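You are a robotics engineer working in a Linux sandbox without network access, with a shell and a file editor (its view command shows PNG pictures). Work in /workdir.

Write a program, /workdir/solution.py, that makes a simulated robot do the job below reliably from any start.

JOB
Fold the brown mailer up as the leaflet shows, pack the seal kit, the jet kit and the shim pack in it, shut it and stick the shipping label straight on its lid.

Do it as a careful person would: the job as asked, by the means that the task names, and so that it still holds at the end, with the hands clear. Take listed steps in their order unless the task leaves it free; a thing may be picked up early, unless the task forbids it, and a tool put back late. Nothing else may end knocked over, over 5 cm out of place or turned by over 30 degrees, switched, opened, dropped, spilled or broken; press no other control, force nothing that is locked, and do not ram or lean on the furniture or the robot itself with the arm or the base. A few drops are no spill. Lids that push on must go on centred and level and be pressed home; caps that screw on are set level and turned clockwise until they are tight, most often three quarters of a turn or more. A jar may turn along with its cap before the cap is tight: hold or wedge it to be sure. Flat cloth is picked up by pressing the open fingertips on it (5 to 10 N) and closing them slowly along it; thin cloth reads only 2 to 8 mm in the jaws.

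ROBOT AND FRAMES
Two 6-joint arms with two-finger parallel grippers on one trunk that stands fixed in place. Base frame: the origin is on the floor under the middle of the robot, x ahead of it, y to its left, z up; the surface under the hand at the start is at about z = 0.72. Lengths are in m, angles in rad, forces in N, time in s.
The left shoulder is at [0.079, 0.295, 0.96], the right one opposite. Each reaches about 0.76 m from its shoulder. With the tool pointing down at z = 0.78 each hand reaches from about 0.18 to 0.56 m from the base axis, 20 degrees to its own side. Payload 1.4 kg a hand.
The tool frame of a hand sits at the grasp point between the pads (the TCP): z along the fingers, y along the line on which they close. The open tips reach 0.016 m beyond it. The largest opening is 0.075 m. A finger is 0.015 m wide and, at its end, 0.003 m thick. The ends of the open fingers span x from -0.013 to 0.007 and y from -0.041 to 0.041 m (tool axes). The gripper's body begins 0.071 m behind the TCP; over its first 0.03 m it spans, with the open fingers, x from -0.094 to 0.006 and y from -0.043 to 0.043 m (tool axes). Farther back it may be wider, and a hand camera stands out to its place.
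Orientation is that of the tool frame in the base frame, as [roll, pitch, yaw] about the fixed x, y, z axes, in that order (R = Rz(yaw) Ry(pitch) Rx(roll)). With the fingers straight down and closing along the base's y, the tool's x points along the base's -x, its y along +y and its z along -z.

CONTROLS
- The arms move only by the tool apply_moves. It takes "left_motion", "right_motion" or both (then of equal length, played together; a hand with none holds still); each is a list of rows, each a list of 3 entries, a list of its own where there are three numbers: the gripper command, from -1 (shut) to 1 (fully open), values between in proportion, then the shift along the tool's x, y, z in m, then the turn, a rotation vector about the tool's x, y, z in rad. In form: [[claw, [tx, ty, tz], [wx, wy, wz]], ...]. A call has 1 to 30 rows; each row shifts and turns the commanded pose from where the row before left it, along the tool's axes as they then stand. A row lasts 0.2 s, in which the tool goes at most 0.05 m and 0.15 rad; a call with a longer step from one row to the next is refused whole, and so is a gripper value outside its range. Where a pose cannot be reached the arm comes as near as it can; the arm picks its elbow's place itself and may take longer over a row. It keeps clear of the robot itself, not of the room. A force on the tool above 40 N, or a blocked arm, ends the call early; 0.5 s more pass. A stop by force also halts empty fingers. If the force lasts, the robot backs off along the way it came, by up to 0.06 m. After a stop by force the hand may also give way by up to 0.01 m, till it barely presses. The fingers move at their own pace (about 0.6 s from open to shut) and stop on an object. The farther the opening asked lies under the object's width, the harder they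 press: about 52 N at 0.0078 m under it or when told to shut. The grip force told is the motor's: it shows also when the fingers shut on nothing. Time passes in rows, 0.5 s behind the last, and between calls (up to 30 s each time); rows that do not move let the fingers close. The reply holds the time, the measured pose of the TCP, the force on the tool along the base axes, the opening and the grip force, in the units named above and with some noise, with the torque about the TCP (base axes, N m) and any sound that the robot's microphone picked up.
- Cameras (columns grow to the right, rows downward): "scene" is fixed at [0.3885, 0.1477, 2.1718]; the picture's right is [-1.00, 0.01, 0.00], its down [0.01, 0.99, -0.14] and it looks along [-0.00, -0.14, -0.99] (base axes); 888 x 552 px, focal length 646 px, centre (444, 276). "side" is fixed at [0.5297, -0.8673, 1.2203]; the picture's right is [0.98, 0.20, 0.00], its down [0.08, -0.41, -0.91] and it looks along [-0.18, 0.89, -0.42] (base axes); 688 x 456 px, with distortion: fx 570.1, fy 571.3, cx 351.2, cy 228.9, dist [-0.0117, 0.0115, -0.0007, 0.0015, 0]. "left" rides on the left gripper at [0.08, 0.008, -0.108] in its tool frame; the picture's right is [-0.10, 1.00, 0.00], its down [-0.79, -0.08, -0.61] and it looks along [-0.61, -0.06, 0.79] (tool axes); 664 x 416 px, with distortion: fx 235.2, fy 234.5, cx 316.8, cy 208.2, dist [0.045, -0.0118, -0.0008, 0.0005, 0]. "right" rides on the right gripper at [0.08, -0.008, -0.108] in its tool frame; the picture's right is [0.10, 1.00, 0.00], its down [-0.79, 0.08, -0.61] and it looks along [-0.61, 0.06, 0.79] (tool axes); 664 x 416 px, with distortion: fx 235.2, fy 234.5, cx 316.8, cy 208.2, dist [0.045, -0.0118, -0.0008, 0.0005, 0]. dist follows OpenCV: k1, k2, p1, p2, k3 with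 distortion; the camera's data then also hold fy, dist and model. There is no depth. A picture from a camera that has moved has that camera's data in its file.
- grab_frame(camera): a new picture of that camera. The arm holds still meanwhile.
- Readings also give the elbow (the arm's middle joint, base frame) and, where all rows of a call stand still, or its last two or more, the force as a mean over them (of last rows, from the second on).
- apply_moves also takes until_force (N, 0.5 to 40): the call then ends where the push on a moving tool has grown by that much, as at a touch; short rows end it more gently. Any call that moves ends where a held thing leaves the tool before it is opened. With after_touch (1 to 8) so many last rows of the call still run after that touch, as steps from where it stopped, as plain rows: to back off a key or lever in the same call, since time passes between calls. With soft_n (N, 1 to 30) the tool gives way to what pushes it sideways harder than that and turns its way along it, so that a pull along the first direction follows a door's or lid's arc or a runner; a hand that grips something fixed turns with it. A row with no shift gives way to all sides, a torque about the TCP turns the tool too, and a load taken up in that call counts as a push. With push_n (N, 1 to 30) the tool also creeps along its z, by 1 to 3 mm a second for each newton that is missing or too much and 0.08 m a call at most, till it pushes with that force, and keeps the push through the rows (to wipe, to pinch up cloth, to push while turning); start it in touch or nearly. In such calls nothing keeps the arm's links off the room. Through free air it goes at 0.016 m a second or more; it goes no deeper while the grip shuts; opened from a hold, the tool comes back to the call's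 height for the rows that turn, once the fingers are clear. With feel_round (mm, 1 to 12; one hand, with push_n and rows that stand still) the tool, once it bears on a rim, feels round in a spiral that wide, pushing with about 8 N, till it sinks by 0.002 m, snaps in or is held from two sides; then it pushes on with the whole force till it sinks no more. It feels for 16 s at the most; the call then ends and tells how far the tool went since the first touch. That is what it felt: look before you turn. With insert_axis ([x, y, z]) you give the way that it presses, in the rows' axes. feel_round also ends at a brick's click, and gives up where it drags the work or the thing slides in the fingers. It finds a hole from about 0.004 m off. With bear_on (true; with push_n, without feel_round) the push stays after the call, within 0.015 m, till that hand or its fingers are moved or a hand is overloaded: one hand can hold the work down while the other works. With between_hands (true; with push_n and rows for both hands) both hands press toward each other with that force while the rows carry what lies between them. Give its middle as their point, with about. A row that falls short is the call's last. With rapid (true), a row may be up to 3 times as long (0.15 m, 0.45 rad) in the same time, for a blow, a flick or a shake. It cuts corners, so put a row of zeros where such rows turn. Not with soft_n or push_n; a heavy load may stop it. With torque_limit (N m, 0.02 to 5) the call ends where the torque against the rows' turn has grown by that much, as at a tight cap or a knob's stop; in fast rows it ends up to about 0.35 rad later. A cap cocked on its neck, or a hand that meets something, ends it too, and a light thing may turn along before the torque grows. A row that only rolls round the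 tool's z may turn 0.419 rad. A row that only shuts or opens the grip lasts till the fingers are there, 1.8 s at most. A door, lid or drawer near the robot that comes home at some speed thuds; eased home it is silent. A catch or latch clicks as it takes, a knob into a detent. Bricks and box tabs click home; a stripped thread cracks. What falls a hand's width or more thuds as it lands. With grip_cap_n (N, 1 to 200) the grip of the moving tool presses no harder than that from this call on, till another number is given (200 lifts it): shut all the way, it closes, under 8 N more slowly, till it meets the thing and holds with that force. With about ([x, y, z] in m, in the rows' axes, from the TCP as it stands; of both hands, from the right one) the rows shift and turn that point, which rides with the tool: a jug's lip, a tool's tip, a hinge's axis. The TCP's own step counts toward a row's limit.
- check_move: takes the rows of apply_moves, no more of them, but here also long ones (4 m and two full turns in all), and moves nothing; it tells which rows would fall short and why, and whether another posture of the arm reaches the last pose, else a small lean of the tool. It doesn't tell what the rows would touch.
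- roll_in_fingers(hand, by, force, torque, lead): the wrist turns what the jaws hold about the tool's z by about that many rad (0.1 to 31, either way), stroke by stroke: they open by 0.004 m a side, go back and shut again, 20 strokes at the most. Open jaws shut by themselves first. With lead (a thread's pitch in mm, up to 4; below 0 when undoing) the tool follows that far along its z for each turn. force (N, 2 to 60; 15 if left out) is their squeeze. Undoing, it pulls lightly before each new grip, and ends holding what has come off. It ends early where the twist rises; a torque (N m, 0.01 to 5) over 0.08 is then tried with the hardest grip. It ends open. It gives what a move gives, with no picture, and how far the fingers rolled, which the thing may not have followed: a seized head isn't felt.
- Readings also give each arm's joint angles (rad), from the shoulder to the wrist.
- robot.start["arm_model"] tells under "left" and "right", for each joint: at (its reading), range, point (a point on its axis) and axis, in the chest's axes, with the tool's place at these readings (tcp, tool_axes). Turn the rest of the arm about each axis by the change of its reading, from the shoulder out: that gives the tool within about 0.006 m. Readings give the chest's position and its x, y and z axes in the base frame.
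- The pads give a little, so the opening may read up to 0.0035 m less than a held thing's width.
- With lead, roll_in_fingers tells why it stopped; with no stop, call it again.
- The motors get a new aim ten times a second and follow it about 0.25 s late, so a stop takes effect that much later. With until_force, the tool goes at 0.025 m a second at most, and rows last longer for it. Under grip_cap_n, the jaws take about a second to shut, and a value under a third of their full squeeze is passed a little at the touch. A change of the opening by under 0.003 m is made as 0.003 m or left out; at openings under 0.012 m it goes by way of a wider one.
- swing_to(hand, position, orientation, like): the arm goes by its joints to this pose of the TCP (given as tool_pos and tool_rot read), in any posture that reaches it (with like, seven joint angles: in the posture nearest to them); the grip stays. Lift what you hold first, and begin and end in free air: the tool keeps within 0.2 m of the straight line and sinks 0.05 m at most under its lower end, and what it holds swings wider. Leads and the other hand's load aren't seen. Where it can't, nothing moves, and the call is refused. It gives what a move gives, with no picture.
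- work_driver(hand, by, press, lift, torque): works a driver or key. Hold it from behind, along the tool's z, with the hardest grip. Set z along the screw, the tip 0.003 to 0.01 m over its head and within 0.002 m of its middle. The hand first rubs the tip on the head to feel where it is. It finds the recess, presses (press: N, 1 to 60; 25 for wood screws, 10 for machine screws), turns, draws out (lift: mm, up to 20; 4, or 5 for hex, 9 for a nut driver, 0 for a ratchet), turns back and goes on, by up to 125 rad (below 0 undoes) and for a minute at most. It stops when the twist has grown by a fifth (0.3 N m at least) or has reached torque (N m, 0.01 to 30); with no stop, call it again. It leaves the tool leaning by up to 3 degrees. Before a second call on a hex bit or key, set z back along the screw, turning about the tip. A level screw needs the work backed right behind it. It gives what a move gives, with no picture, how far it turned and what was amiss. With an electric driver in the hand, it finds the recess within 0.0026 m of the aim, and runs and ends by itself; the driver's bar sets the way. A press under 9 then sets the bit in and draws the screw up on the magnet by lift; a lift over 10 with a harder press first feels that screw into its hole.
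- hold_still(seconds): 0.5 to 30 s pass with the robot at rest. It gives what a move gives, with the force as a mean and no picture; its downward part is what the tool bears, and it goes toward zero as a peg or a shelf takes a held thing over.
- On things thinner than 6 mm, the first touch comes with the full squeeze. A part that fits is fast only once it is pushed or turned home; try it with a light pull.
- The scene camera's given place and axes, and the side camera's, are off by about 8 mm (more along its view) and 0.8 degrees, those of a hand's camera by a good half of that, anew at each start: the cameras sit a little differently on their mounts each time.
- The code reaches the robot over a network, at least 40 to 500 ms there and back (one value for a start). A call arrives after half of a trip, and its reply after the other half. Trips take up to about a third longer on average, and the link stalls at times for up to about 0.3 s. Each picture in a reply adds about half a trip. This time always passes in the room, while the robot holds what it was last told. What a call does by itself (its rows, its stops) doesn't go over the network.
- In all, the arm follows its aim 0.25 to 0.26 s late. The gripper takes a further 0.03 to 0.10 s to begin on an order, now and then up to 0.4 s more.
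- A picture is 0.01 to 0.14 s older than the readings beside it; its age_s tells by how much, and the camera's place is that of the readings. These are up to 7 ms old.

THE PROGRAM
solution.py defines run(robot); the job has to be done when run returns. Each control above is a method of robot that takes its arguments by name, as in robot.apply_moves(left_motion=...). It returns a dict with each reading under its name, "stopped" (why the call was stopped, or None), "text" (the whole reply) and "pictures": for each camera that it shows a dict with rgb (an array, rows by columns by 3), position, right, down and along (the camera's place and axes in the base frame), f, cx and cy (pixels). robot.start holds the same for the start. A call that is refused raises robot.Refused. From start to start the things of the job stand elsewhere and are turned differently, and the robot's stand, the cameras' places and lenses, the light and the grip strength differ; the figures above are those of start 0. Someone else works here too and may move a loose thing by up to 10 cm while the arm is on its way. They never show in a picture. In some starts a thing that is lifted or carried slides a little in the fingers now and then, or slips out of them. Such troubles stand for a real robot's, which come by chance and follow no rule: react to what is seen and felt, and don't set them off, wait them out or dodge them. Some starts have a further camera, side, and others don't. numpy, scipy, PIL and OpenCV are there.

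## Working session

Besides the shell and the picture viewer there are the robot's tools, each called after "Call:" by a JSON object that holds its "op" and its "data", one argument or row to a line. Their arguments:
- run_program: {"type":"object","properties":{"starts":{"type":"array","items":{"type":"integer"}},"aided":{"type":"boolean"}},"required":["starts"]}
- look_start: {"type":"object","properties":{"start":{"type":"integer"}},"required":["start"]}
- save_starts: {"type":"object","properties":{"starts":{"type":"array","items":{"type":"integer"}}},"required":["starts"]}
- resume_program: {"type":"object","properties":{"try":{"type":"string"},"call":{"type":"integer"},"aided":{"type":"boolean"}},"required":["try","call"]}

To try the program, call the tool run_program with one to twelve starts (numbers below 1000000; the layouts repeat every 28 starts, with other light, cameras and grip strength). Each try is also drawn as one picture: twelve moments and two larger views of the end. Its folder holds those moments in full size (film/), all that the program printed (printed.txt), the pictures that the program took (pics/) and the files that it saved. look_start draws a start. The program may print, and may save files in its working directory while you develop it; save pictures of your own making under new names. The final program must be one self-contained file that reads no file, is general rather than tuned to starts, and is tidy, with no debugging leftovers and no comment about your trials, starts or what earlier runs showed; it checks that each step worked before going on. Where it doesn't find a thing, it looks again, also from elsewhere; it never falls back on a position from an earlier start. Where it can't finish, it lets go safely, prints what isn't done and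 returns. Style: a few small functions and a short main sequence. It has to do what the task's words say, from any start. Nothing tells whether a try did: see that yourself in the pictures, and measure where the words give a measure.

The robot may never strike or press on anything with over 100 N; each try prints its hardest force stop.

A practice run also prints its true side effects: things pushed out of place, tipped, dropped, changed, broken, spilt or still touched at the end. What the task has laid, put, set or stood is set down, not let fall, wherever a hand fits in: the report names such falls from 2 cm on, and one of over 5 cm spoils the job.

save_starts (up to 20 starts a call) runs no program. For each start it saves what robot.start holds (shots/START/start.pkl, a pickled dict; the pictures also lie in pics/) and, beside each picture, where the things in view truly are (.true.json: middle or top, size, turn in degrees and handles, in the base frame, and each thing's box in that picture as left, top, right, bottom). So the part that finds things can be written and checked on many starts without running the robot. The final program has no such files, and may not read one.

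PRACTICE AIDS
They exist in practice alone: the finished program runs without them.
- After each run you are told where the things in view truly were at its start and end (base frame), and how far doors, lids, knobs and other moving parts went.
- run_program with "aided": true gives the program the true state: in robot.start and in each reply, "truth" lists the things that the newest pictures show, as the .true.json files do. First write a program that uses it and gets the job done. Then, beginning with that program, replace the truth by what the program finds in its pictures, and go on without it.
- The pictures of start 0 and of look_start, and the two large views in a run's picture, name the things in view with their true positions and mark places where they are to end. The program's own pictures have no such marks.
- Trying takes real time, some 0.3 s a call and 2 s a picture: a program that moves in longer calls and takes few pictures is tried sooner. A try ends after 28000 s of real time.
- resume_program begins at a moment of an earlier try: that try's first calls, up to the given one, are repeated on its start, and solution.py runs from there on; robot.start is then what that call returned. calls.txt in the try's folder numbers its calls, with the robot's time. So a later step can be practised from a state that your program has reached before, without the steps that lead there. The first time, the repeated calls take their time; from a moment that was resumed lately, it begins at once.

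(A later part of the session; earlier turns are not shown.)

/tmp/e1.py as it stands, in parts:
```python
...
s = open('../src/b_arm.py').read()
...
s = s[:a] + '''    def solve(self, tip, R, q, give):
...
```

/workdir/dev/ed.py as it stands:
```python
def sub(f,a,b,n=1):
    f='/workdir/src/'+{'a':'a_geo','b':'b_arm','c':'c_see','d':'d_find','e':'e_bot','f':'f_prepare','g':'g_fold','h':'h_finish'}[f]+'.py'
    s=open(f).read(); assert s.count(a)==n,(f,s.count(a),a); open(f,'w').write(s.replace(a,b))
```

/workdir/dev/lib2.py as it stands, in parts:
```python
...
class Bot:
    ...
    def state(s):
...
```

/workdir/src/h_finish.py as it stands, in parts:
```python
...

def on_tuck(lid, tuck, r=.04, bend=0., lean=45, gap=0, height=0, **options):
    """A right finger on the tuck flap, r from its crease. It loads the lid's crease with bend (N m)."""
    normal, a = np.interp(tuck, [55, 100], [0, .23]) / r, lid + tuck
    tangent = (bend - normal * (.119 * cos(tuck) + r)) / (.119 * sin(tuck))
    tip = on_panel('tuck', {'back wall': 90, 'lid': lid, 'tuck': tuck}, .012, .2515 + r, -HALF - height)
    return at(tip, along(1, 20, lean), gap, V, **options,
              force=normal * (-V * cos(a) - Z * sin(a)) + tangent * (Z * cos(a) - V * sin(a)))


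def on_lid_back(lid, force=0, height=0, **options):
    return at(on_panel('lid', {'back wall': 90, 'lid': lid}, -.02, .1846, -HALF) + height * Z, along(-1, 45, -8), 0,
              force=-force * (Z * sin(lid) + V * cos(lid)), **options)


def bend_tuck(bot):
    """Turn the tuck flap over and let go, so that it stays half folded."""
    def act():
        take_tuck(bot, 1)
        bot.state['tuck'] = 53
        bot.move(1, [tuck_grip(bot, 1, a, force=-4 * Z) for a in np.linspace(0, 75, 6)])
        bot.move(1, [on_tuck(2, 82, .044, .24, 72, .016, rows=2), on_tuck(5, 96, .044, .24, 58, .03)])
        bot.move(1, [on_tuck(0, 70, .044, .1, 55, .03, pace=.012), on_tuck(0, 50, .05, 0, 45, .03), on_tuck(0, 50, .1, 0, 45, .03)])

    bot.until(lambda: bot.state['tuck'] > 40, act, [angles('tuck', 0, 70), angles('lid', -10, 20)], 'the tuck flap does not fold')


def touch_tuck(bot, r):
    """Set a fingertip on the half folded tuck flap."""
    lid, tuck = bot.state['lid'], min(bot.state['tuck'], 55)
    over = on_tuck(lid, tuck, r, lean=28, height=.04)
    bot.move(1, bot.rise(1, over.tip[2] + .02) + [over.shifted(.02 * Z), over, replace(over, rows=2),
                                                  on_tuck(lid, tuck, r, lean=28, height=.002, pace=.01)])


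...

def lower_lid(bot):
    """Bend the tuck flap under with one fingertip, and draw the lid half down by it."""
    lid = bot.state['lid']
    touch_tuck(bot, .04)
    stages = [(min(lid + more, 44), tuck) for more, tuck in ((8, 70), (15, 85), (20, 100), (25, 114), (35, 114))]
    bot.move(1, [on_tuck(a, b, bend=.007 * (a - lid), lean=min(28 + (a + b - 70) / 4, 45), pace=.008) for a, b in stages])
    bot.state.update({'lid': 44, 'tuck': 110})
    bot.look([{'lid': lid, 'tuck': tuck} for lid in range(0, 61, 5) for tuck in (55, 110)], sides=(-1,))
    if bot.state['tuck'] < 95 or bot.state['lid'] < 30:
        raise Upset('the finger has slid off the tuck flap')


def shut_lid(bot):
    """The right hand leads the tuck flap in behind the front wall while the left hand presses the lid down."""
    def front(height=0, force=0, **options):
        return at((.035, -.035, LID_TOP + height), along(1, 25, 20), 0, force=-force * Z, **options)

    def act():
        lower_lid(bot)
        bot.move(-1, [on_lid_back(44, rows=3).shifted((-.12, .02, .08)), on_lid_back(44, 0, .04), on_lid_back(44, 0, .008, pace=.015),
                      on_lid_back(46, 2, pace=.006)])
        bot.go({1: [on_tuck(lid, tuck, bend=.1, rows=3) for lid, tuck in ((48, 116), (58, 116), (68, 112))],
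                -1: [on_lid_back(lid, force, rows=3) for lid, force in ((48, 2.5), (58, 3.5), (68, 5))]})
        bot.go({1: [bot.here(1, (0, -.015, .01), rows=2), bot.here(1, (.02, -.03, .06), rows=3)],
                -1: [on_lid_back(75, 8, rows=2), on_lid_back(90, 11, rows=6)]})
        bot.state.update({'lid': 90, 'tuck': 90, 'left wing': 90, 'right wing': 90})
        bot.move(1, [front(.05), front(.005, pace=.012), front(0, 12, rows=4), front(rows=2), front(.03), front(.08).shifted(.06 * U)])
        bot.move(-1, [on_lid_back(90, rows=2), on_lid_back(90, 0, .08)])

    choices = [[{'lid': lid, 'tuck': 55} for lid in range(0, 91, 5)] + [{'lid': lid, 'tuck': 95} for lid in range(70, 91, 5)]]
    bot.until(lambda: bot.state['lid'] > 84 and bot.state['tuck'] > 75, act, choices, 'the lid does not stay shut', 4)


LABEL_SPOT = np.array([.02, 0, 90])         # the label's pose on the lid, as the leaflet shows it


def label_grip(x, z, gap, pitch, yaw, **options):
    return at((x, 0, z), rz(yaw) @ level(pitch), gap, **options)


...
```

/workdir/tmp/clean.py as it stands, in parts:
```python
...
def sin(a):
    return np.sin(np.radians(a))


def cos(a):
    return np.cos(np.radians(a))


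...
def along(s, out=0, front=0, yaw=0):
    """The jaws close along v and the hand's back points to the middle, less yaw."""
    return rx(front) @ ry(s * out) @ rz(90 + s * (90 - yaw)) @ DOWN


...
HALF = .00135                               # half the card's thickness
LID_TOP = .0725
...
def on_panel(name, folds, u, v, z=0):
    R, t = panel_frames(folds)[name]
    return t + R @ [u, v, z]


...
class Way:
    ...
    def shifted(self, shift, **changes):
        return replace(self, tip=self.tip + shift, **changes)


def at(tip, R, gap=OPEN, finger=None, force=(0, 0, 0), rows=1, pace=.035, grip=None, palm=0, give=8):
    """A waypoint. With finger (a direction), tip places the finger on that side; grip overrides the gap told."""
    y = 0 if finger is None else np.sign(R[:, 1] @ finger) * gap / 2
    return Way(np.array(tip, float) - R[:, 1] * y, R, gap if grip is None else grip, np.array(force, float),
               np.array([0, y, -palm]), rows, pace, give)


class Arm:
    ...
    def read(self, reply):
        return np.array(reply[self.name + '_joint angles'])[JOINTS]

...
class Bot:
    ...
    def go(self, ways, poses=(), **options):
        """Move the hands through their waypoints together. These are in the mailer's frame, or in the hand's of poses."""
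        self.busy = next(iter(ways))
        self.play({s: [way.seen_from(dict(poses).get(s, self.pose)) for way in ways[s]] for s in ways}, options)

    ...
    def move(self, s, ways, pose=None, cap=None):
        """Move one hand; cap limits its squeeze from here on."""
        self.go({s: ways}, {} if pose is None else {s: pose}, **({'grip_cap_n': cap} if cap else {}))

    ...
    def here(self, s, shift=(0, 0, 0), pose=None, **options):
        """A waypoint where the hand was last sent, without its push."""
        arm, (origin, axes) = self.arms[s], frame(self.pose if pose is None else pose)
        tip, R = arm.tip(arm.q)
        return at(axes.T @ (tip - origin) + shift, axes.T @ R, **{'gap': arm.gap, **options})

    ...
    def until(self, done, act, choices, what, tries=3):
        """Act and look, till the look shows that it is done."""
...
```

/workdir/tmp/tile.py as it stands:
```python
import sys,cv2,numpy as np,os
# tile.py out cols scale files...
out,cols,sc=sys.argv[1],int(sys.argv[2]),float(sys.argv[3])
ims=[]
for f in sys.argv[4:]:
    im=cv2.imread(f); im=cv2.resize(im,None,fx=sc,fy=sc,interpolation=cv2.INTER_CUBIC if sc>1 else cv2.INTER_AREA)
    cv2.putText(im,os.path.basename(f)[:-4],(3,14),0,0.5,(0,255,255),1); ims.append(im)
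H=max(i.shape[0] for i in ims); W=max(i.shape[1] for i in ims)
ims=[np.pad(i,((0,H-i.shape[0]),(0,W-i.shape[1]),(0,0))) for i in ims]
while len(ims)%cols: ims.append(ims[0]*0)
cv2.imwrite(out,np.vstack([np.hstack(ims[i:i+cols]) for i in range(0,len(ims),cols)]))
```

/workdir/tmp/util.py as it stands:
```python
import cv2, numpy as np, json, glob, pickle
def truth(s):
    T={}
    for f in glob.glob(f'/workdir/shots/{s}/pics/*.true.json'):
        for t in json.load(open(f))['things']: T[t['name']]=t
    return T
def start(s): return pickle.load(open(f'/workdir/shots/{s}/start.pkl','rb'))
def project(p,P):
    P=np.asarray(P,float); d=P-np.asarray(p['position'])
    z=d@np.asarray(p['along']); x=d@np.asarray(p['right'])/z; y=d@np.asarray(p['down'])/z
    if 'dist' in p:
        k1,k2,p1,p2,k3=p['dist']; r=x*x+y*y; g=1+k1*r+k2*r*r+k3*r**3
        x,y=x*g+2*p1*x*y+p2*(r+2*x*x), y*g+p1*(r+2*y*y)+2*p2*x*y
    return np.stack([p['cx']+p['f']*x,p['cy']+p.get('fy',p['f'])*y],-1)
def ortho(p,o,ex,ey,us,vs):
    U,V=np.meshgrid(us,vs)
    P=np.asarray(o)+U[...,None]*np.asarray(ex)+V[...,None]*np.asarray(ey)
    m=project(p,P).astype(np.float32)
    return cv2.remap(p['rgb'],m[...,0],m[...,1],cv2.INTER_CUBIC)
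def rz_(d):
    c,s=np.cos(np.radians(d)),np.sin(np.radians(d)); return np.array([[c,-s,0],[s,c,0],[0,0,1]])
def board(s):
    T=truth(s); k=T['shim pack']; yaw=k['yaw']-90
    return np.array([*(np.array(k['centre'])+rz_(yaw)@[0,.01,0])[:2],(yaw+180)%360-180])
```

```bash
cd /workdir; ls runs | tail -8; cat dev/harness.py; cat dev/lg | head -40; dev/lg 088_start13 16 16 | cut -c1-200 | head -30
```

```text
083_start4
083_start5
083_start7
084_start0
085_start13
086_start0
087_start0
088_start13


# ================================================================ development harness
import pickle, traceback, time, copy, glob, os, sys
T0 = time.time()
OPT = dict(resume=None, first=None, last=99, then=None, snap=())
LOG = None
SHORT = {'front wall': 'F', 'back wall': 'B', 'lid': 'LID', 'tuck': 'TK'}
def ab(n): return SHORT.get(n, ''.join(w[0] for w in n.split()))
def log(*a):
    LOG.write(' '.join(map(str, a)) + '\n'); LOG.flush()
def mm(x, k=1000): return ','.join(f'{a * k:.0f}' for a in x)
def where():
    fs = [f for f in traceback.extract_stack() if f.filename.endswith('solution.py') and f.lineno < NLINES and f.name not in ('go', 'play', 'travel', 'move', 'run', 'until', '<lambda>', '<listcomp>', '<genexpr>', 'view', 'stand_back')]
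    return '/'.join(f.name for f in fs[-2:]) + f':{fs[-1].lineno}' if fs else '-'
class Spy:
    def __init__(s, robot):
        s.r = robot; s.n = 0; s.start = robot.start; s.Refused = robot.Refused; s.T = {}; s.shown = {}; s.npic = 0; s.t = 0; s.last = 0, 0; s.take(robot.start)
    def take(s, r):
        s.t = r.get('time_s', s.t)
        for t in r.get('truth', []):
            n = t['name'].replace('brown mailer ', '').replace('lid wing', 'wing').replace('lid tuck', 'tuck').replace('tuck flap', 'tuck')
            s.T[n] = dict(t, n=s.n)
    def __getattr__(s, k):
        def f(**a):
            s.n += 1
            try: r = getattr(s.r, k)(**a)
            except s.Refused as e:
                log(s.n, 'REFUSED', k, e); raise
            s.take(r)
            if k == 'grab_frame':
                s.npic += 1
                p = r['pictures'][a['camera']]; p['seq'] = s.npic
            if k == 'check_move' and 'short' in r['text']: log(s.n, 'check', where(), r['text'][:150].replace('\n', ' '))
            if k == 'apply_moves':
                s.last = s.n, r['time_s']
                extra = ' '.join(l for l in r['text'].split('\n') if l and not l.startswith(('left_', 'right_', 'time_s', 'chest', 'left joints', 'right joints', 'truth', 'stops so far', 'stopped in')))[:200]
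                if extra or r['stopped']: log(s.n, '!!', where(), (r['stopped'] or '')[:90], extra)
            return r
        return f
    def changes(s, bot):
        o = []
        for n, t in s.T.items():
            if n == 'brown mailer':
                d = rz(-bot.state['yaw']) @ (np.array(t['centre']) - [*bot.pose[:2], TABLE])
                o.insert(0, f"M{mm(d)}/{wrap(t['yaw'] - bot.state['yaw']):.0f}" + (f"/T{t['tilt']}" if t['tilt'] else ''))
            elif 'now' in t and abs(t['now'] - s.shown.get(n, 0)) > 1.4:
                o.append(f"{ab(n)}={t['now']:.0f}"); s.shown[n] = t['now']
        return ' '.join(o)
_go, _track, _View, _look, _survey = Bot.go, track, View.__init__, Bot.look, survey
def go(bot, ways, poses=(), **options):
    try: _go(bot, ways, poses, **options)
    except Upset as e:
        log(bot.robot.n, 'UPSET', where(), str(e)[:40], bot.robot.changes(bot)); raise
    o = []; origin, axes = frame(bot.pose)
    for s in ways:
        a = bot.arms[s]; p = a.tip(a.read(bot.reply))[0]
        o.append(f"{a.name[0].upper()} {mm(axes.T @ (p - origin))} e{mm(axes.T @ (p - a.tip(a.q)[0]))} F{mm(axes.T @ bot.reply[a.name + '_force'], 1)} w{bot.width(s) * 1000:.0f}" + (' r' + mm(axes.T @ turn_vector(a.tip(a.read(bot.reply))[1] @ a.tip(a.q)[1].T), 57.3) if OPT.get('rot') else ''))
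    wh = where()
    if 'latch' in wh and bot.robot.T:
        s = next(iter(ways)); a, b, c = (bot.robot.T[f'{HAND[s]} {k}']['now'] for k in ('outer wall', 'wall top', 'inner wall'))
        o.append(f"TAB {103.5 + 70.8 * cos(a) + 6.7 * cos(a + b) + 72.5 * cos(a + b + c):.1f},{1.35 + 70.8 * sin(a) + 6.7 * sin(a + b) + 72.5 * sin(a + b + c):.2f} o{a:.1f} t{b:.1f} B{bot.robot.T['back wall']['now']:.1f} gap {bot.arms[s].gap * 1000:.1f}>{bot.width(s) * 1000:.1f} g{bot.reply[HAND[s] + '_gripper_force']:.0f}")
    if any(k in wh for k in OPT['snap']):
        for c in OPT.get('cams', ['side']):
            try: bot.robot.grab_frame(camera=c); o.append(f'pic{bot.robot.npic}')
            except Exception: pass
    log(bot.robot.n, f'{bot.robot.t:.0f}s', wh, *o, bot.robot.changes(bot))
Bot.go = go
def view_init(v, picture, name, arm=None, q=None):
    _View(v, picture, name, arm, q); v.meta = ({k: x for k, x in picture.items() if k != 'rgb'}, name, q)
View.__init__ = view_init
LOOKS = []
def track(views, state, choices, span):
    t = time.process_time(); new = _track(views, state, choices, span); spy = BOT.robot
    LOOKS.append(dict(views=[v.meta for v in views], state=dict(state), choices=choices, span=span, new=new, truth=copy.deepcopy(spy.T), n=spy.n, where=where()))
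    pickle.dump(LOOKS, open('looks.pkl', 'wb'))
    if new is None: log('   LOOK failed'); return new
    o = [f"{ab(k)} {state[k]:.0f}>{new[k]:.0f}" + (f"({spy.T[k]['now']:.0f}{'?' * (spy.T[k]['n'] < spy.n - 3)})" if k in spy.T else '') for k in dict.fromkeys(k for c in choices for k in c[0])]
    t_ = spy.T.get('brown mailer'); e = ''
    if t_: e = f"err {mm(pose_of(new)[:2] - t_['centre'][:2])}/{wrap(new['yaw'] - t_['yaw']):.1f}"
    log(f"   LOOK#{len(LOOKS) - 1} pic{spy.npic} {mm(pose_of(new)[:2])}/{new['yaw']:.1f} moved {mm((pose_of(new) - pose_of(state))[:2])}/{new['yaw'] - state['yaw']:.1f} {e}", *o, f'cpu {time.process_time() - t:.1f}')
    return new
def look(bot, *a, **k):
    _look(bot, *a, **k); checkpoint(bot, 'c'); log('   ck', bot.robot.last[0])
Bot.look = look
TRUE = {'board': 'parts order board', 'label': 'shipping label'}
def survey(bot, *names):
    v = _survey(bot, *names); o = []
    for n in names:
        p, t = bot.things[n], bot.robot.T.get(TRUE.get(n, n))
        o.append(f"{n} {mm(p[:2])}/{p[2]:.0f}" + (f" err {mm(p[:2] - t['centre'][:2])}/{wrap(p[2] - t['yaw'], 90):.0f} z{t['centre'][2] - TABLE:.3f} T{t['tilt']}" if t else ''))
    log(f'   SURVEY pic{bot.robot.npic}', *o); return v
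for _n in ('find_board', 'find_kit', 'find_label'):
    def _f(*a, _g=globals()[_n], _n=_n, **k):
        r = _g(*a, **k)
        if a[0].arm or _n == 'find_label': log('   ', _n, a[0].name, f'pic{BOT.robot.npic}', None if r is None else f'{mm(r[:2])}/{r[2]:.0f}')
        return r
    globals()[_n] = _f
_Upset = Upset.__init__
def upset_init(e, *a):
    _Upset(e, *a)
    if LOG and 'reach' not in str(a) and 'row' not in str(a): log('   raise', *a, where())
Upset.__init__ = upset_init
STEP = [0]
def checkpoint(bot, name):
    d = {k: v for k, v in vars(bot).items() if k not in ('robot', 'arms', 'reply', 'last')}
    pickle.dump((d, {s: vars(a) for s, a in bot.arms.items()}, {k: v for k, v in bot.reply.items() if k != 'pictures'}, bot.robot.last[0], STEP[0], bot.robot.T), open(f'ck_{name}_{bot.robot.last[1]}.pkl', 'wb'))
def run(robot):
    global LOG, BOT
    LOG = open('log.txt', 'w'); spy = Spy(robot); first = 0
    if OPT['resume']:
        cks = [pickle.load(open(f, 'rb')) for f in sorted(glob.glob(f"/workdir/runs/*/ck_*_{robot.start['time_s']}.pkl"))]
        d, arms, reply, spy.n, first, spy.T = [c for c in cks if np.allclose(c[2]['left_joint angles'], robot.start['left_joint angles'], atol=.003)][-1]
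        spy.last = spy.n, robot.start['time_s']
        bot = Bot.__new__(Bot); vars(bot).update(d, robot=spy, reply=reply, arms={s: Arm.__new__(Arm) for s in arms})
        for s in arms: vars(bot.arms[s]).update(arms[s])
        vars(bot).setdefault('last', {}); vars(bot).setdefault('clicks', 0); vars(bot).setdefault('busy', 1)
    else:
        bot = Bot(spy)
    BOT = bot; first = first if OPT['first'] is None else OPT['first']
    try:
        if OPT['then']: OPT['then'](bot)
        for i, (name, step) in list(enumerate(STEPS))[first:OPT['last'] + 1]:
            STEP[0] = i; log(f'==== {i} {name} call {spy.last[0]} sim {spy.t:.0f} real {time.time() - T0:.0f}')
            if i: checkpoint(bot, f's{i}')
            step(bot)
            if i == 0: log('   CAL', *[f"{n} {np.round(corrections(bot.state, n) * ([1000] * 3 + [1] * 9 + [1000] * 3), 1).tolist()}" for n in ('scene', 'right', 'left')], f'line {bot.line:.3f} front {table_front(bot):.3f}')
        STEP[0] += 1; checkpoint(bot, f's{STEP[0]}'); log(f'==== END call {spy.n} sim {spy.t:.0f} real {time.time() - T0:.0f}')
        print('done', spy.n, round(spy.t))
    except (GiveUp, Upset, robot.Refused) as e:
        log('==== FAILED', STEP[0], repr(e)); print('FAILED step', STEP[0], str(e)[:100], spy.n, round(spy.t))
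        if not OPT.get('stay'): bot.back_off()
    except Exception:
        log(traceback.format_exc()); print(traceback.format_exc()[-400:])
    log('TRUTH', *[f"{ab(n)}={t['now']:.0f}" for n, t in spy.T.items() if 'now' in t])
#!/bin/bash
# full log of steps: dev/lg RUN_START first [last]
sed -n "/==== $2 /,/==== $((${3:-$2}+1)) /p" /workdir/runs/$1*/log.txt | grep -vE "/look:| look:|^   ck|back_off|stops so far" | sed 's/ cpu.*//; s/ [a-z_]*\/\([a-z_]*:\)/ \1/' | cut -c1-190
==== 16 shut the lid call 351 sim 799 real 41
355 804s touch_tuck:1471 R 12,-22,200 e0,2,1 F0,-0,1 w0 M-2,3,1/1
356 808s lower_lid:1491 R 19,-31,122 e7,6,1 F1,-2,2 w0 M-0,29,1/6 LID=52 TK=84
   LOOK#1 pic5 438,2/-86.3 moved 26,-2/5.2 err -3,-1/-0.3 LID 44>52(52) TK 110>111(84)
360 814s act:1505 L -22,20,111 e-2,-5,1 F-2,-2,3 w0 M-1,3,1/0
361 816s act:1507 R 22,-40,80 e10,10,3 F1,-2,3 w0 L -24,14,88 e-4,0,-5 F-1,-2,2 w0 M-5,28,1/12 LID=80 TK=65
362 818s act:1509 R 32,-77,135 e-0,3,-2 F-1,2,-1 w0 L -27,8,78 e-7,-1,4 F-3,-4,14 w0 M-8,24,1/13 LID=87 TK=41
363 823s act:1512 R 96,-32,151 e1,3,-2 F-2,3,-0 w0 M-8,24,1/13 F=91 TK=42
364 824s act:1513 L -23,6,146 e-3,-3,-7 F2,3,-2 w0 M-7,24,1/13 LID=54
   LOOK#2 pic8 459,7/-73.0 moved 21,6/13.4 err -2,-3/0.0 LID 90>58(54) TK 90>46(42)
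369 832s touch_tuck:1471 R 11,-79,131 e-1,0,3 F0,-0,2 w0 M-2,3,1/-0 LID=56 TK=51
370 835s lower_lid:1491 R 14,-20,139 e2,17,18 F-2,2,1 w0 M-3,22,1/3 LID=59
   LOOK#3 pic10 476,14/-70.5 moved 18,7/2.5 err -3,-3/-0.5 LID 44>61(59) TK 110>51(52)
   raise the finger has slid off the tuck flap lower_lid:1495
   LOOK#4 pic13 476,13/-70.8 moved 0,-1/-0.3 err -3,-4/-0.8 LID 61>58(54) TK 51>50(52)
382 853s touch_tuck:1471 R 10,-78,129 e-2,-0,2 F-1,2,1 w0 M-3,4,1/1 LID=56 TK=53
383 856s lower_lid:1491 R 15,-20,139 e3,17,18 F-1,-2,2 w0 M-3,21,1/4 LID=58
   LOOK#5 pic15 492,19/-67.7 moved 16,7/3.0 err -3,-4/-0.7 LID 44>60(58) TK 110>51(52)
   raise the finger has slid off the tuck flap lower_lid:1495
   LOOK#6 pic18 493,19/-67.7 moved 1,-0/-0.0 err -2,-4/-0.7 LID 60>57(54) TK 51>50(52)
395 874s touch_tuck:1471 R 11,-78,130 e-1,-1,2 F-0,-0,2 w0 M-3,3,1/1
396 877s lower_lid:1491 R 14,-20,139 e2,17,18 F1,-3,0 w0 M-4,21,1/3 LID=58
   LOOK#7 pic20 509,27/-65.1 moved 16,8/2.7 err -2,-4/-0.1 LID 44>60(58) TK 110>51(52)
   raise the finger has slid off the tuck flap lower_lid:1495
   LOOK#8 pic23 509,26/-65.1 moved 0,-1/-0.0 err -2,-5/-0.1 LID 60>57(54) TK 51>49(52)
==== FAILED 16 GiveUp('the lid does not stay shut')
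TRUTH F=91 rfe=90 row=90 liw=90 rwt=88 lwt=89 lfe=90 B=90 lbe=90 low=90 riw=92 lw=89 LID=54 rbe=90 rw=89 TK=52
```

```bash
cd /workdir; cat dev/ed.py; cat > /tmp/x.py <<'EOF'
from ed import sub
import re
p='/workdir/src/h_finish.py'; t=open(p).read()
a=t.index("def lower_lid(bot):"); b=t.index("LABEL_SPOT = ")
t=t[:a]+'''def shut_lid(bot):
    """The left hand holds the box down by the lid's root. The right bends the tuck flap under and leads it in behind the front wall."""
    def front(height=0, force=0, **options):
        return at((.025, -.038, LID_TOP + height), along(1, 25, 20), 0, force=-force * Z, **options)

    def act():
        rest = bot.state['lid']
        half = np.clip(rest, 44, 52)
        touch_tuck(bot, .04)
        bot.move(1, [on_tuck(a, 62, bend=.007 * (a - rest), lean=20 + a / 3, pace=.008) for a in np.linspace(rest, half, 4)[1:]])
        bot.move(-1, [lid_root(half, rows=3).shifted((-.12, .02, .09)), lid_root(half, .04), lid_root(half, .04, rows=2),
                      lid_root(half, .008, pace=.015), lid_root(half, 0, 5, pace=.006)])
        for stages in [(half, 75), (half, 90), (half, 105), (half + 2, 117)], [(half + 6, 117), (60, 116), (70, 110)]:
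            bot.go({1: [on_tuck(a, b, bend=min(.007 * (a - rest), .24) - .15, lean=min(a + b - 70, 78) / 4 + 26, rows=3) for a, b in stages],
                    -1: [lid_root(a, 0, 9, rows=3) for a, _ in stages]})
        bot.go({1: [bot.here(1, rows=2), bot.here(1, (0, -.015, .01), rows=2), bot.here(1, (.02, -.03, .07), rows=3)],
                -1: [lid_root(72, 0, 15, rows=2), lid_root(80, 0, 18, rows=4)]})
        bot.state.update({'lid': 90, 'tuck': 90, 'left wing': 90, 'right wing': 90})
        bot.move(1, [front(.075), front(.04, pace=.015), front(0, 5, pace=.008), front(0, 12, rows=4), front(rows=2), front(.03),
                     front(.08).shifted(.06 * U)])
        bot.move(-1, [lid_root(90, rows=3), lid_root(90, .08)])

    choices = [[{'lid': lid, 'tuck': 55} for lid in range(0, 91, 5)] + [{'lid': lid, 'tuck': 95} for lid in range(70, 91, 5)]]
    bot.until(lambda: bot.state['lid'] > 84 and bot.state['tuck'] > 75, act, choices, 'the lid does not stay shut', 4)


'''+t[b:]
a=t.index("def on_lid_back("); b=t.index("def bend_tuck")
t=t[:a]+'''def lid_root(lid, height=0, force=0, **options):
    """The left fingertips on the lid's outside, near its crease."""
    return at(on_panel('lid', {'back wall': 90, 'lid': lid}, -.015, .1546, -HALF) + height * Z, along(-1, 45, -8), 0,
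              force=-force * Z - min(force, 9) * .4 * V, **options)


'''+t[b:]
t=t.replace("np.interp(tuck, [55, 100], [0, .23]) / r","np.interp(tuck, [55, 100], [0, .23]) / r")
open(p,'w').write(t)
EOF
cd dev; PYTHONPATH=. python /tmp/x.py; cat mockall | head -20; cd ..; dev/build "OPT.update()"; cd dev; python mock2.py "13," card 2>&1 | tail -20 | cut -c1-200
```

```text
def sub(f,a,b,n=1):
    f='/workdir/src/'+{'a':'a_geo','b':'b_arm','c':'c_see','d':'d_find','e':'e_bot','f':'f_prepare','g':'g_fold','h':'h_finish'}[f]+'.py'
    s=open(f).read(); assert s.count(a)==n,(f,s.count(a),a); open(f,'w').write(s.replace(a,b))
#!/bin/bash
cd /workdir; (python dev/mock2.py "*range(14)" $@ > tmp/m1.txt & python dev/mock2.py "*range(14,28)" $@ > tmp/m2.txt; wait); cat tmp/m1.txt tmp/m2.txt | awk '/^start/{s=$2; t=t" "s $3; next}{print s, $0}END{print t}' | cut -c1-400 | sort -k2,2n -k3,3 -s
  14 take_tuck:h79 tuck 0 1 fing 16/21
  14 act:h140 tuck -1 1 tip 10/16
  14 act:h142 tuck 2 1 tip 4/7
  15 touch_tuck:h151 tuck -1 1 tip 16/17
  15 act:h159 tuck -1 1 fing 0/15
  15 act:h160 tuck -1 1 tip 5/6
  16 touch_tuck:h151 tuck -1 1 tip 15/16
  16 act:h175 tuck -1 1 tip 0/10
  16 act:h176 lid -1 -1 body 14/15
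  16 act:h176 tuck -1 -1 body 12/15
  16 act:h179 lid -1 -1 body 0/12
  16 act:h179 tuck -1 -1 body 0/12
  16 act:h179 lw 2 -1 body 2/9
  16 act:h179 fw 1 1 tip 8/9
  16 act:h181 fw 0 1 tip 2/7
  16 act:h181 lid -1 -1 body 0/7
  16 act:h181 tuck -1 -1 body 0/7
  16 act:h181 lw 0 -1 body 5/7
  17 stick_label:h260 tuck 0 1 tip 6/11
  17 stick_label:h260 fw 0 1 tip 10/11
```

```bash
cd /workdir; cat > /tmp/x.py <<'EOF'
from ed import sub
sub('h',"""for a in np.linspace(rest, half, 4)[1:]])
""","""for a in np.linspace(rest, half, 4)[1:]])
        bot.state['lid'] = half
""")
EOF
cd dev; PYTHONPATH=. python /tmp/x.py; cd ..; dev/build "OPT.update()"; cd dev; python mock2.py "13," card 2>&1 | grep "^  16" | cut -c1-200; cd ..; dev/build "OPT.update(resume=True, stay=True, snap=('act','stick_label','aim_label'), cams=['side'])"; ls runs/083_start13/pics | head -5; grep -n "==== 15" runs/083_start13/log.txt
```

```text
  16 touch_tuck:h151 tuck -1 1 tip 15/16
  16 act:h175 tuck -1 1 tip 0/10
  16 act:h177 lid -1 -1 tip 14/15
  16 act:h180 lid -1 -1 fing 8/9
  16 act:h180 tuck -1 1 fing 0/9
  16 act:h180 fw 1 1 tip 8/9
  16 act:h182 fw 0 1 tip 2/7
  16 act:h182 tuck 1 1 body 0/7
  16 act:h182 lid -1 -1 fing 0/7
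000_left.json
000_left.png
000_right.json
000_right.png
000_scene.json
325:==== 15 shut the lid call 347 sim 787 real 1419
```

Call:
{"op": "resume_program", "data": {
  "try": "runs/083_start13",
  "call": 347,
  "aided": true
}}

```text
start 13: the program ran to its end; ended at 930 s after 91 calls; force stops 0; side effects: post board was pushed out of place; picture: runs/089_start13/film.png
truly, at the start (base frame, m): brown mailer middle [0.332, 0.057, 0.721], turned -73.0 degrees; seal kit middle [0.541, 0.374, 0.74], turned 94.0 degrees; brown mailer inside top [0.336, 0.058, 0.723], turned -73.0 degrees; jet kit middle [0.381, 0.364, 0.74], turned 94.0 degrees; shim pack middle [0.461, 0.369, 0.74], turned 94.0 degrees; shipping label middle [0.431, -0.324, 0.795], turned -87.0 degrees; brown mailer front wall middle [0.239, 0.029, 0.721], turned to 0.0 degrees (shut 90.0, open 0.0); brown mailer right front ear middle [0.277, -0.093, 0.721], turned to -0.0 degrees (shut 90.0, open 0.0); brown mailer right outer wall middle [0.372, -0.076, 0.721], turned to 0.0 degrees (shut 90.0, open 0.0); brown mailer left inner wall middle [0.27, 0.264, 0.721], turned to 0.0 degrees (shut 90.0, open 0.0); parts order board middle [0.46, 0.379, 0.734], turned 4.0 degrees; brown mailer right wall top middle [0.383, -0.114, 0.721], turned to 0.0 degrees (shut 90.0, open 0.0); brown mailer left wall top middle [0.281, 0.227, 0.721], turned to 0.0 degrees (shut 90.0, open 0.0); brown mailer left front ear middle [0.203, 0.152, 0.721], turned to -0.0 degrees (shut 90.0, open 0.0); brown mailer back wall middle [0.425, 0.085, 0.721], turned to -0.0 degrees (shut 90.0, open 0.0); brown mailer left back ear middle [0.387, 0.206, 0.721], turned to 0.0 degrees (shut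 90.0, open 0.0)
truly, at the end (base frame, m): brown mailer middle [0.343, -0.072, 0.721], turned -30.0 degrees; seal kit middle [0.395, -0.099, 0.731], turned 60.0 degrees; jet kit middle [0.28, -0.044, 0.731], turned 59.0 degrees; shim pack middle [0.332, -0.077, 0.731], turned 59.0 degrees; shipping label middle [0.431, -0.324, 0.795], turned -87.0 degrees; label feeder middle [0.469, -0.322, 0.757], turned -87.0 degrees; brown mailer tuck flap middle [0.333, -0.091, 0.895], turned to 75.9 degrees (shut 90.0, open 0.0); brown mailer right lid wing middle [0.429, -0.11, 0.836], turned to 88.2 degrees (shut 90.0, open 0.0); brown mailer right front ear middle [0.413, -0.152, 0.756], turned to 89.6 degrees (shut 90.0, open 0.0); brown mailer right wall top middle [0.43, -0.123, 0.793], turned to 86.8 degrees (shut 90.0, open 0.0); brown mailer left lid wing middle [0.269, -0.016, 0.836], turned to 88.4 degrees (shut 90.0, open 0.0); brown mailer front wall middle [0.312, -0.125, 0.757], turned to 89.6 degrees (shut 90.0, open 0.0); brown mailer lid middle [0.361, -0.042, 0.847], turned to 23.6 degrees (shut 90.0, open 0.0); brown mailer right outer wall middle [0.433, -0.125, 0.757], turned to 89.6 degrees (shut 90.0, open 0.0); brown mailer left back ear middle [0.274, 0.007, 0.755], turned to 89.6 degrees (shut 90.0, open 0.0); brown mailer left wall top middle [0.257, -0.021, 0.793], turned to 88.4 degrees (shut 90.0, open 0.0)
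truly, parts that move: brown mailer front wall turns from 90 (shut) to 0 (open) degrees: 0 at the start, 0 to 89.6 on the way, 89.6 at the end; brown mailer right front ear turns from 90 (shut) to 0 (open) degrees: -0 at the start, -0 to 89.6 on the way, 89.6 at the end; brown mailer right outer wall turns from 90 (shut) to 0 (open) degrees: 0 at the start, 0 to 89.6 on the way, 89.6 at the end; brown mailer left inner wall turns from 90 (shut) to 0 (open) degrees: 0 at the start, 0 to 91 on the way, 91 at the end; brown mailer right wall top turns from 90 (shut) to 0 (open) degrees: 0 at the start, 0 to 87.6 on the way, 86.8 at the end; brown mailer left wall top turns from 90 (shut) to 0 (open) degrees: 0 at the start, 0 to 88.9 on the way, 88.4 at the end; brown mailer left front ear turns from 90 (shut) to 0 (open) degrees: -0 at the start, -0 to 89.6 on the way, 89.6 at the end; brown mailer back wall turns from 90 (shut) to 0 (open) degrees: -0 at the start, -0 to 91.1 on the way, 91.1 at the end
FAILED step 16 the lid does not stay shut 438 930
```

```bash
cd /workdir; dev/lg 089_start13 15 16 | cut -c1-200 | head -24; ls runs/089_start13/pics | head -30 | tr '\n' ' '
```

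```text
==== 15 crease the lid call 347 sim 787 real 5
349 791s touch_tuck:1472 R 11,43,207 e-1,6,2 F-3,4,1 w0 pic1 M-3,2,1/1 F=90 rfe=90 row=90 liw=90 rwt=88 lwt=89 lfe=90 B=90 lbe=90 low=90 riw=92 lw=89 LID=2 rbe=90 rw=89 TK=53
351 795s act:1480 R 13,-37,153 e1,1,0 F1,-1,3 w0 pic2 M-3,2,1/1 LID=44 TK=74
353 797s act:1481 R 13,13,223 e1,1,-7 F0,-0,-1 w0 pic3 M-3,3,1/1 LID=21 TK=52
   LOOK#0 pic6 413,3/-91.3 moved 0,1/0.4 err -3,-2/-0.3 LID 20>25(21?) TK 53>49(52?)
==== 16 shut the lid call 354 sim 800 real 45
359 805s touch_tuck:1472 R 12,-24,197 e-0,2,2 F-1,1,1 w0 pic7 M-2,3,1/0
361 808s act:1496 R 10,-57,149 e-2,3,1 F1,2,-0 w0 pic8 M-2,3,1/0 LID=43 TK=68
363 812s act:1498 L -15,47,92 e-0,-0,3 F-1,-2,6 w0 pic9 M-2,3,1/0
365 815s act:1501 R 18,-35,114 e6,2,-3 F-1,-5,2 w0 L -15,47,89 e-0,1,0 F-2,4,11 w0 pic10 M-2,3,1/0 TK=121
367 818s act:1501 R 15,-31,89 e3,20,16 F3,-2,2 w0 L -20,43,75 e-5,1,-6 F-1,2,7 w0 pic11 M-3,-13,1/2 LID=26 TK=75
369 820s act:1503 R 32,-79,141 e-0,2,-2 F-2,1,-1 w0 L -22,41,71 e-7,1,-6 F-2,5,19 w0 pic12 M-3,-13,1/2 TK=66
371 826s act:1506 R 83,-38,152 e-2,-0,-1 F-2,1,1 w0 pic13 M12,-35,2/26 LID=13
373 828s act:1508 L -19,36,147 e-4,-3,-7 F1,3,-2 w0 pic14 M15,-38,1/29
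   LOOK#1 pic17 379,-15/-59.7 moved -34,-18/31.6 err -2,-3/-0.7 LID 90>20(19) TK 90>56(63)
379 836s touch_tuck:1472 R 13,-16,197 e1,0,-2 F1,-1,1 w0 pic18 M-1,3,1/1 B=89 LID=19
381 839s act:1496 R 14,-61,145 e2,-1,-3 F-0,3,2 w0 pic19 M-1,3,1/1 B=91 LID=41 TK=74
383 843s act:1498 L -18,48,91 e-3,1,1 F0,3,7 w0 pic20 M-1,3,1/1
385 846s act:1501 R 16,-35,116 e4,2,-1 F1,-4,1 w0 L -20,50,86 e-5,3,-2 F-0,4,9 w0 pic21 M-1,3,1/1 LID=37 TK=123
387 849s act:1501 R 14,-24,100 e2,28,27 F-1,-0,2 w0 L -24,48,75 e-9,7,-6 F-1,5,12 w0 pic22 M-1,-6,1/3 LID=24 TK=70
389 851s act:1503 R 33,-82,140 e1,-1,-4 F0,-0,-2 w0 L -27,46,72 e-12,6,-6 F-4,3,23 w0 pic23 M-1,-6,1/3
391 857s act:1506 R 84,-42,147 e-1,-4,-6 F-0,-2,-2 w0 pic24 M4,-24,2/24 LID=18
393 859s act:1508 L -21,37,146 e-6,-2,-8 F-3,-2,-1 w0 pic25 M5,-25,1/25
   LOOK#2 pic28 359,-34/-35.6 moved -20,-19/24.1 err -1,-3/-0.6 LID 90>25(19) TK 90>56(66)
400_side.json 400_side.png 402_side.json 402_side.png 404_side.json 404_side.png 406_scene.json 406_scene.png 407_right.json 407_right.png 408_left.json 408_left.png 410_side.json 410_side.png 412_side.json 412_side.png 414_side.json 414_side.png 416_side.json 416_side.png 418_side.json 418_side.png 420_side.json 420_side.png 422_side.json 422_side.png 424_side.json 424_side.png 426_scene.json 426_scene.png 
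```

```bash
cd /workdir; python tmp/tile.py tmp/t.png 2 1 runs/089_start13/pics/{412,414,416,418}_side.png
```

```text
(no output)
```

View /workdir/tmp/t.png

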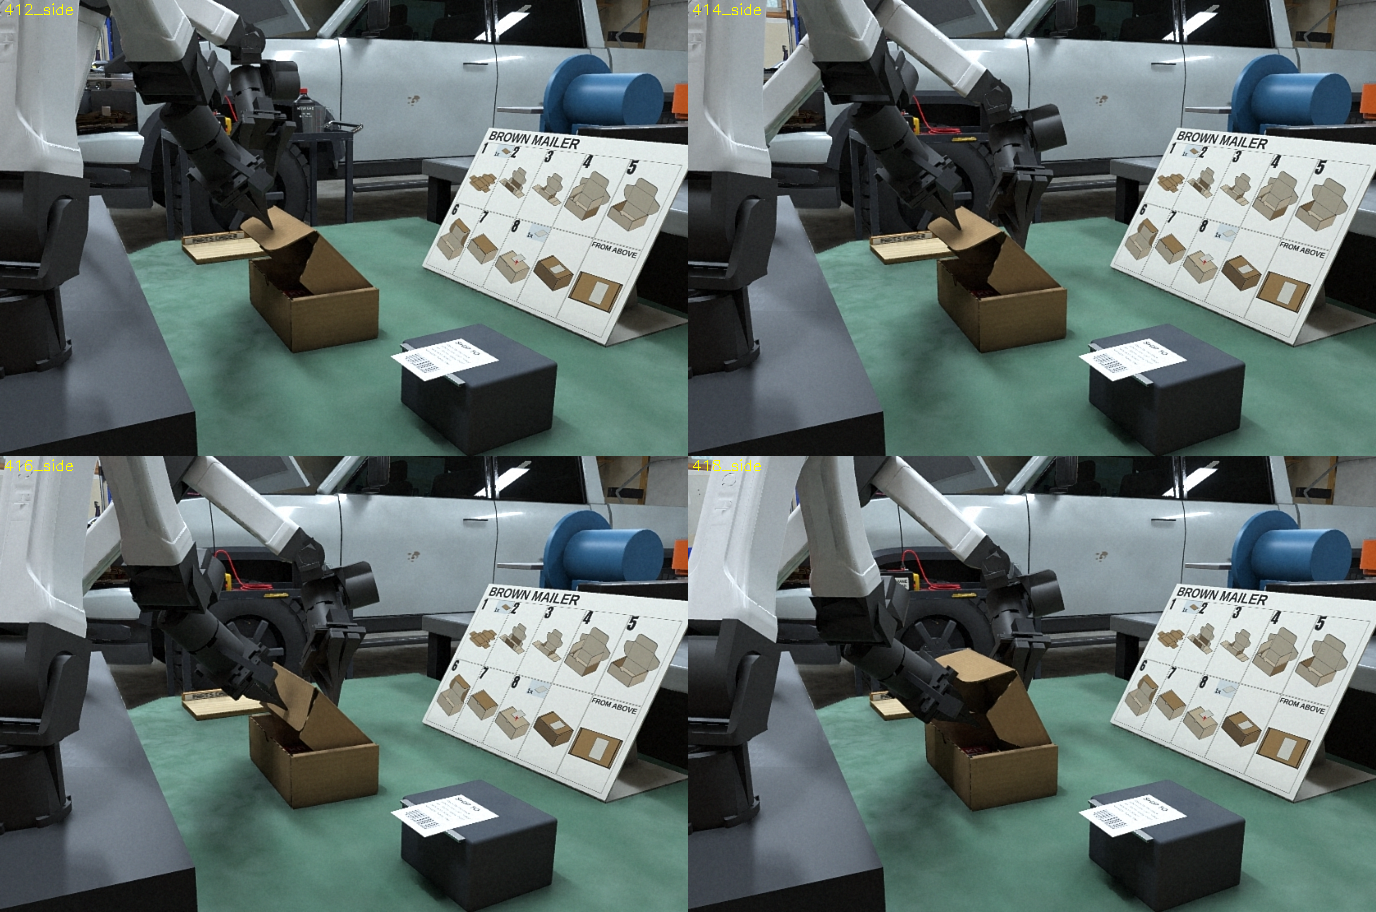

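```bash
cd /workdir; cat > /tmp/x.py <<'EOF'
p='/workdir/src/h_finish.py'; t=open(p).read()
a=t.index("def on_tuck("); b=t.index("def bend_tuck")
t=t[:a]+'''def on_tuck(lid, tuck, r, force=0, lean=45, gap=0, height=0, **options):
    """A right finger pushes on the tuck flap, r from its crease."""
    tip = on_panel('tuck', {'back wall': 90, 'lid': lid, 'tuck': tuck}, .008, .2515 + r, -HALF - height)
    return at(tip, along(1, 20, lean), gap, V, force=-force * (V * cos(lid + tuck) + Z * sin(lid + tuck)), **options)


def on_lid_back(lid, force=0, height=0, **options):
    """The left fingertips push on the lid's outside."""
    tip = on_panel('lid', {'back wall': 90, 'lid': lid}, -.015, .1776, -HALF)
    return at(tip + height * Z, along(-1, 45, -8), 0, force=-force * (1.2 * Z * sin(lid) + V * cos(lid)), **options)


'''+t[b:]
a=t.index("def shut_lid(bot):"); b=t.index("LABEL_SPOT = ")
t=t[:a]+'''def shut_lid(bot):
    """The right hand bends the tuck flap under and leads it in behind the front wall, while the left pushes the lid down."""
    def front(height=0, force=0, **options):
        return at((.025, -.038, LID_TOP + height), along(1, 25, 20), 0, force=-force * Z, **options)

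    def act():
        rest = bot.state['lid']
        touch_tuck(bot, .037)
        bot.move(1, [on_tuck(a, 64, .037, .09 * (a - rest), 20 + a / 3, pace=.008) for a in np.linspace(rest, 44, 4)[1:]])
        bot.state['lid'] = 44
        bot.move(-1, [on_lid_back(44, rows=3).shifted((-.12, .02, .08)), on_lid_back(44, 0, .04), on_lid_back(44, 0, .04, rows=2),
                      on_lid_back(44, 0, .008, pace=.015), on_lid_back(44, 1.5, pace=.006)])
        for stages in [(44, 78, 3.5, 1.5), (44, 90, 5, 2.5), (45, 103, 6, 5), (47, 113, 6, 7)], [(54, 114, 6, 7.5), (61, 112, 6, 7.5), (68, 108, 5, 8)]:
            bot.go({1: [on_tuck(lid, tuck, .037, force, min(lid + tuck, 148) / 4 + 8, rows=3) for lid, tuck, force, _ in stages],
                    -1: [on_lid_back(lid, force, rows=3) for lid, _, _, force in stages]})
        bot.go({1: [bot.here(1, (0, -.015, .01), rows=2), bot.here(1, (.02, -.03, .07), rows=3)],
                -1: [on_lid_back(74, 9, rows=2), on_lid_back(90, 12, rows=6)]})
        bot.state.update({'lid': 90, 'tuck': 90, 'left wing': 90, 'right wing': 90})
        bot.move(1, [front(.06), front(.005, pace=.012), front(0, 12, rows=4), front(rows=2), front(.03), front(.08).shifted(.06 * U)])
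        bot.move(-1, [on_lid_back(90, rows=3), on_lid_back(90, 0, .08)])

    choices = [[{'lid': lid, 'tuck': 55} for lid in range(0, 91, 5)] + [{'lid': lid, 'tuck': 95} for lid in range(70, 91, 5)]]
    bot.until(lambda: bot.state['lid'] > 84 and bot.state['tuck'] > 75, act, choices, 'the lid does not stay shut', 4)


'''+t[b:]
open(p,'w').write(t)
import numpy as np
def f(lid,tuck,r,bend):
    c=lambda a:np.cos(np.radians(a)); s=lambda a:np.sin(np.radians(a))
    n=np.interp(tuck,[55,100],[0,.23])/r; return round(n,1), round((bend-n*(.119*c(tuck)+r))/(.119*s(tuck)),1)
for a in [(2,82,.044,.24),(5,96,.044,.24),(0,70,.044,.1),(43,70,.02,.27),(30,60,.02,.1)]: print(a,f(*a))
EOF
python /tmp/x.py
```

```text
(2, 82, 0.044, 0.24) (np.float64(3.1), np.float64(0.4))
(5, 96, 0.044, 0.24) (np.float64(4.8), np.float64(0.8))
(0, 70, 0.044, 0.1) (np.float64(1.7), np.float64(-0.4))
(43, 70, 0.02, 0.27) (np.float64(3.8), np.float64(0.3))
(30, 60, 0.02, 0.1) (np.float64(1.3), np.float64(-0.0))
```

```bash
cd /workdir; cat > /tmp/x.py <<'EOF'
from ed import sub
sub('h',"[on_tuck(2, 82, .044, .24, 72, .016, rows=2), on_tuck(5, 96, .044, .24, 58, .03)]","[on_tuck(2, 82, .044, 3.1, 72, .016, rows=2), on_tuck(5, 96, .044, 4.8, 58, .03)]")
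sub('h',"on_tuck(0, 70, .044, .1, 55, .03, pace=.012)","on_tuck(0, 70, .044, 1.7, 55, .03, pace=.012)")
sub('h',"on_tuck(a, 70, .02, .27, 30 + a / 3, pace=.008)","on_tuck(a, 70, .02, 3.8, 30 + a / 3, pace=.008)")
sub('h',"on_tuck(30, 60, .02, .1, 38, pace=.012)","on_tuck(30, 60, .02, 1.3, 38, pace=.012)")
EOF
cd dev; PYTHONPATH=. python /tmp/x.py; cd ..; dev/build "OPT.update()"; cd dev; python mock2.py "13," 2>&1 | tail -5 | cut -c1-200; cd ..; dev/build "OPT.update(resume=True, stay=True, snap=('act','stick_label','aim_label'), cams=['side'])"
```

```text
start 13: t=934 calls=277 pics=124 line=0.049 front=0.16
  6 overfold_front_wall:g185 arms 11 3/10 8 5
  9 roll_side:g252 board 6 -1 body 16/25
```

Call:
{"op": "resume_program", "data": {
  "try": "runs/083_start13",
  "call": 347,
  "aided": true
}}

```text
start 13: the program ran to its end; ended at 917 s after 90 calls; force stops 0; side effects: post board was pushed out of place; picture: runs/090_start13/film.png
truly, at the start (base frame, m): brown mailer middle [0.332, 0.057, 0.721], turned -73.0 degrees; seal kit middle [0.541, 0.374, 0.74], turned 94.0 degrees; brown mailer inside top [0.336, 0.058, 0.723], turned -73.0 degrees; jet kit middle [0.381, 0.364, 0.74], turned 94.0 degrees; shim pack middle [0.461, 0.369, 0.74], turned 94.0 degrees; shipping label middle [0.431, -0.324, 0.795], turned -87.0 degrees; brown mailer front wall middle [0.239, 0.029, 0.721], turned to 0.0 degrees (shut 90.0, open 0.0); brown mailer right front ear middle [0.277, -0.093, 0.721], turned to -0.0 degrees (shut 90.0, open 0.0); brown mailer right outer wall middle [0.372, -0.076, 0.721], turned to 0.0 degrees (shut 90.0, open 0.0); brown mailer left inner wall middle [0.27, 0.264, 0.721], turned to 0.0 degrees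 (shut 90.0, open 0.0); parts order board middle [0.46, 0.379, 0.734], turned 4.0 degrees; brown mailer right wall top middle [0.383, -0.114, 0.721], turned to 0.0 degrees (shut 90.0, open 0.0); brown mailer left wall top middle [0.281, 0.227, 0.721], turned to 0.0 degrees (shut 90.0, open 0.0); brown mailer left front ear middle [0.203, 0.152, 0.721], turned to -0.0 degrees (shut 90.0, open 0.0); brown mailer back wall middle [0.425, 0.085, 0.721], turned to -0.0 degrees (shut 90.0, open 0.0); brown mailer left back ear middle [0.387, 0.206, 0.721], turned to 0.0 degrees (shut 90.0, open 0.0)
truly, at the end (base frame, m): brown mailer middle [0.387, 0.004, 0.721], turned -68.0 degrees; jet kit middle [0.352, 0.058, 0.731], turned 23.0 degrees; shim pack middle [0.376, 0.002, 0.731], turned 22.0 degrees; shipping label middle [0.431, -0.324, 0.795], turned -87.0 degrees; brown mailer right lid wing middle [0.418, -0.083, 0.804], turned to 89.0 degrees (shut 90.0, open 0.0); brown mailer right wall top middle [0.426, -0.088, 0.793], turned to 87.4 degrees (shut 90.0, open 0.0); brown mailer left wall top middle [0.349, 0.097, 0.793], turned to 88.8 degrees (shut 90.0, open 0.0); brown mailer left lid wing middle [0.348, 0.088, 0.804], turned to 89.1 degrees (shut 90.0, open 0.0); label feeder middle [0.469, -0.322, 0.757], turned -87.0 degrees; brown mailer right outer wall middle [0.427, -0.091, 0.757], turned to 89.6 degrees (shut 90.0, open 0.0); brown mailer left outer wall middle [0.348, 0.1, 0.757], turned to 89.6 degrees (shut 90.0, open 0.0); brown mailer left inner wall middle [0.351, 0.094, 0.758], turned to 90.6 degrees (shut 90.0, open 0.0); brown mailer tuck flap middle [0.322, -0.023, 0.855], turned to 40.9 degrees (shut 90.0, open 0.0); brown mailer lid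 middle [0.397, 0.008, 0.826], turned to 55.3 degrees (shut 90.0, open 0.0); brown mailer back wall middle [0.444, 0.028, 0.757], turned to 91.1 degrees (shut 90.0, open 0.0); brown mailer front wall middle [0.331, -0.019, 0.757], turned to 91.0 degrees (shut 90.0, open 0.0)
truly, parts that move: brown mailer front wall turns from 90 (shut) to 0 (open) degrees: 0 at the start, 0 to 91.1 on the way, 91 at the end; brown mailer right front ear turns from 90 (shut) to 0 (open) degrees: -0 at the start, -0 to 89.6 on the way, 89.6 at the end; brown mailer right outer wall turns from 90 (shut) to 0 (open) degrees: 0 at the start, 0 to 89.6 on the way, 89.6 at the end; brown mailer left inner wall turns from 90 (shut) to 0 (open) degrees: 0 at the start, 0 to 90.6 on the way, 90.6 at the end; brown mailer right wall top turns from 90 (shut) to 0 (open) degrees: 0 at the start, 0 to 87.6 on the way, 87.4 at the end; brown mailer left wall top turns from 90 (shut) to 0 (open) degrees: 0 at the start, 0 to 88.9 on the way, 88.8 at the end; brown mailer left front ear turns from 90 (shut) to 0 (open) degrees: -0 at the start, -0 to 89.6 on the way, 89.6 at the end; brown mailer back wall turns from 90 (shut) to 0 (open) degrees: -0 at the start, -0 to 91.1 on the way, 91.1 at the end
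FAILED step 16 the lid does not stay shut 437 917
```

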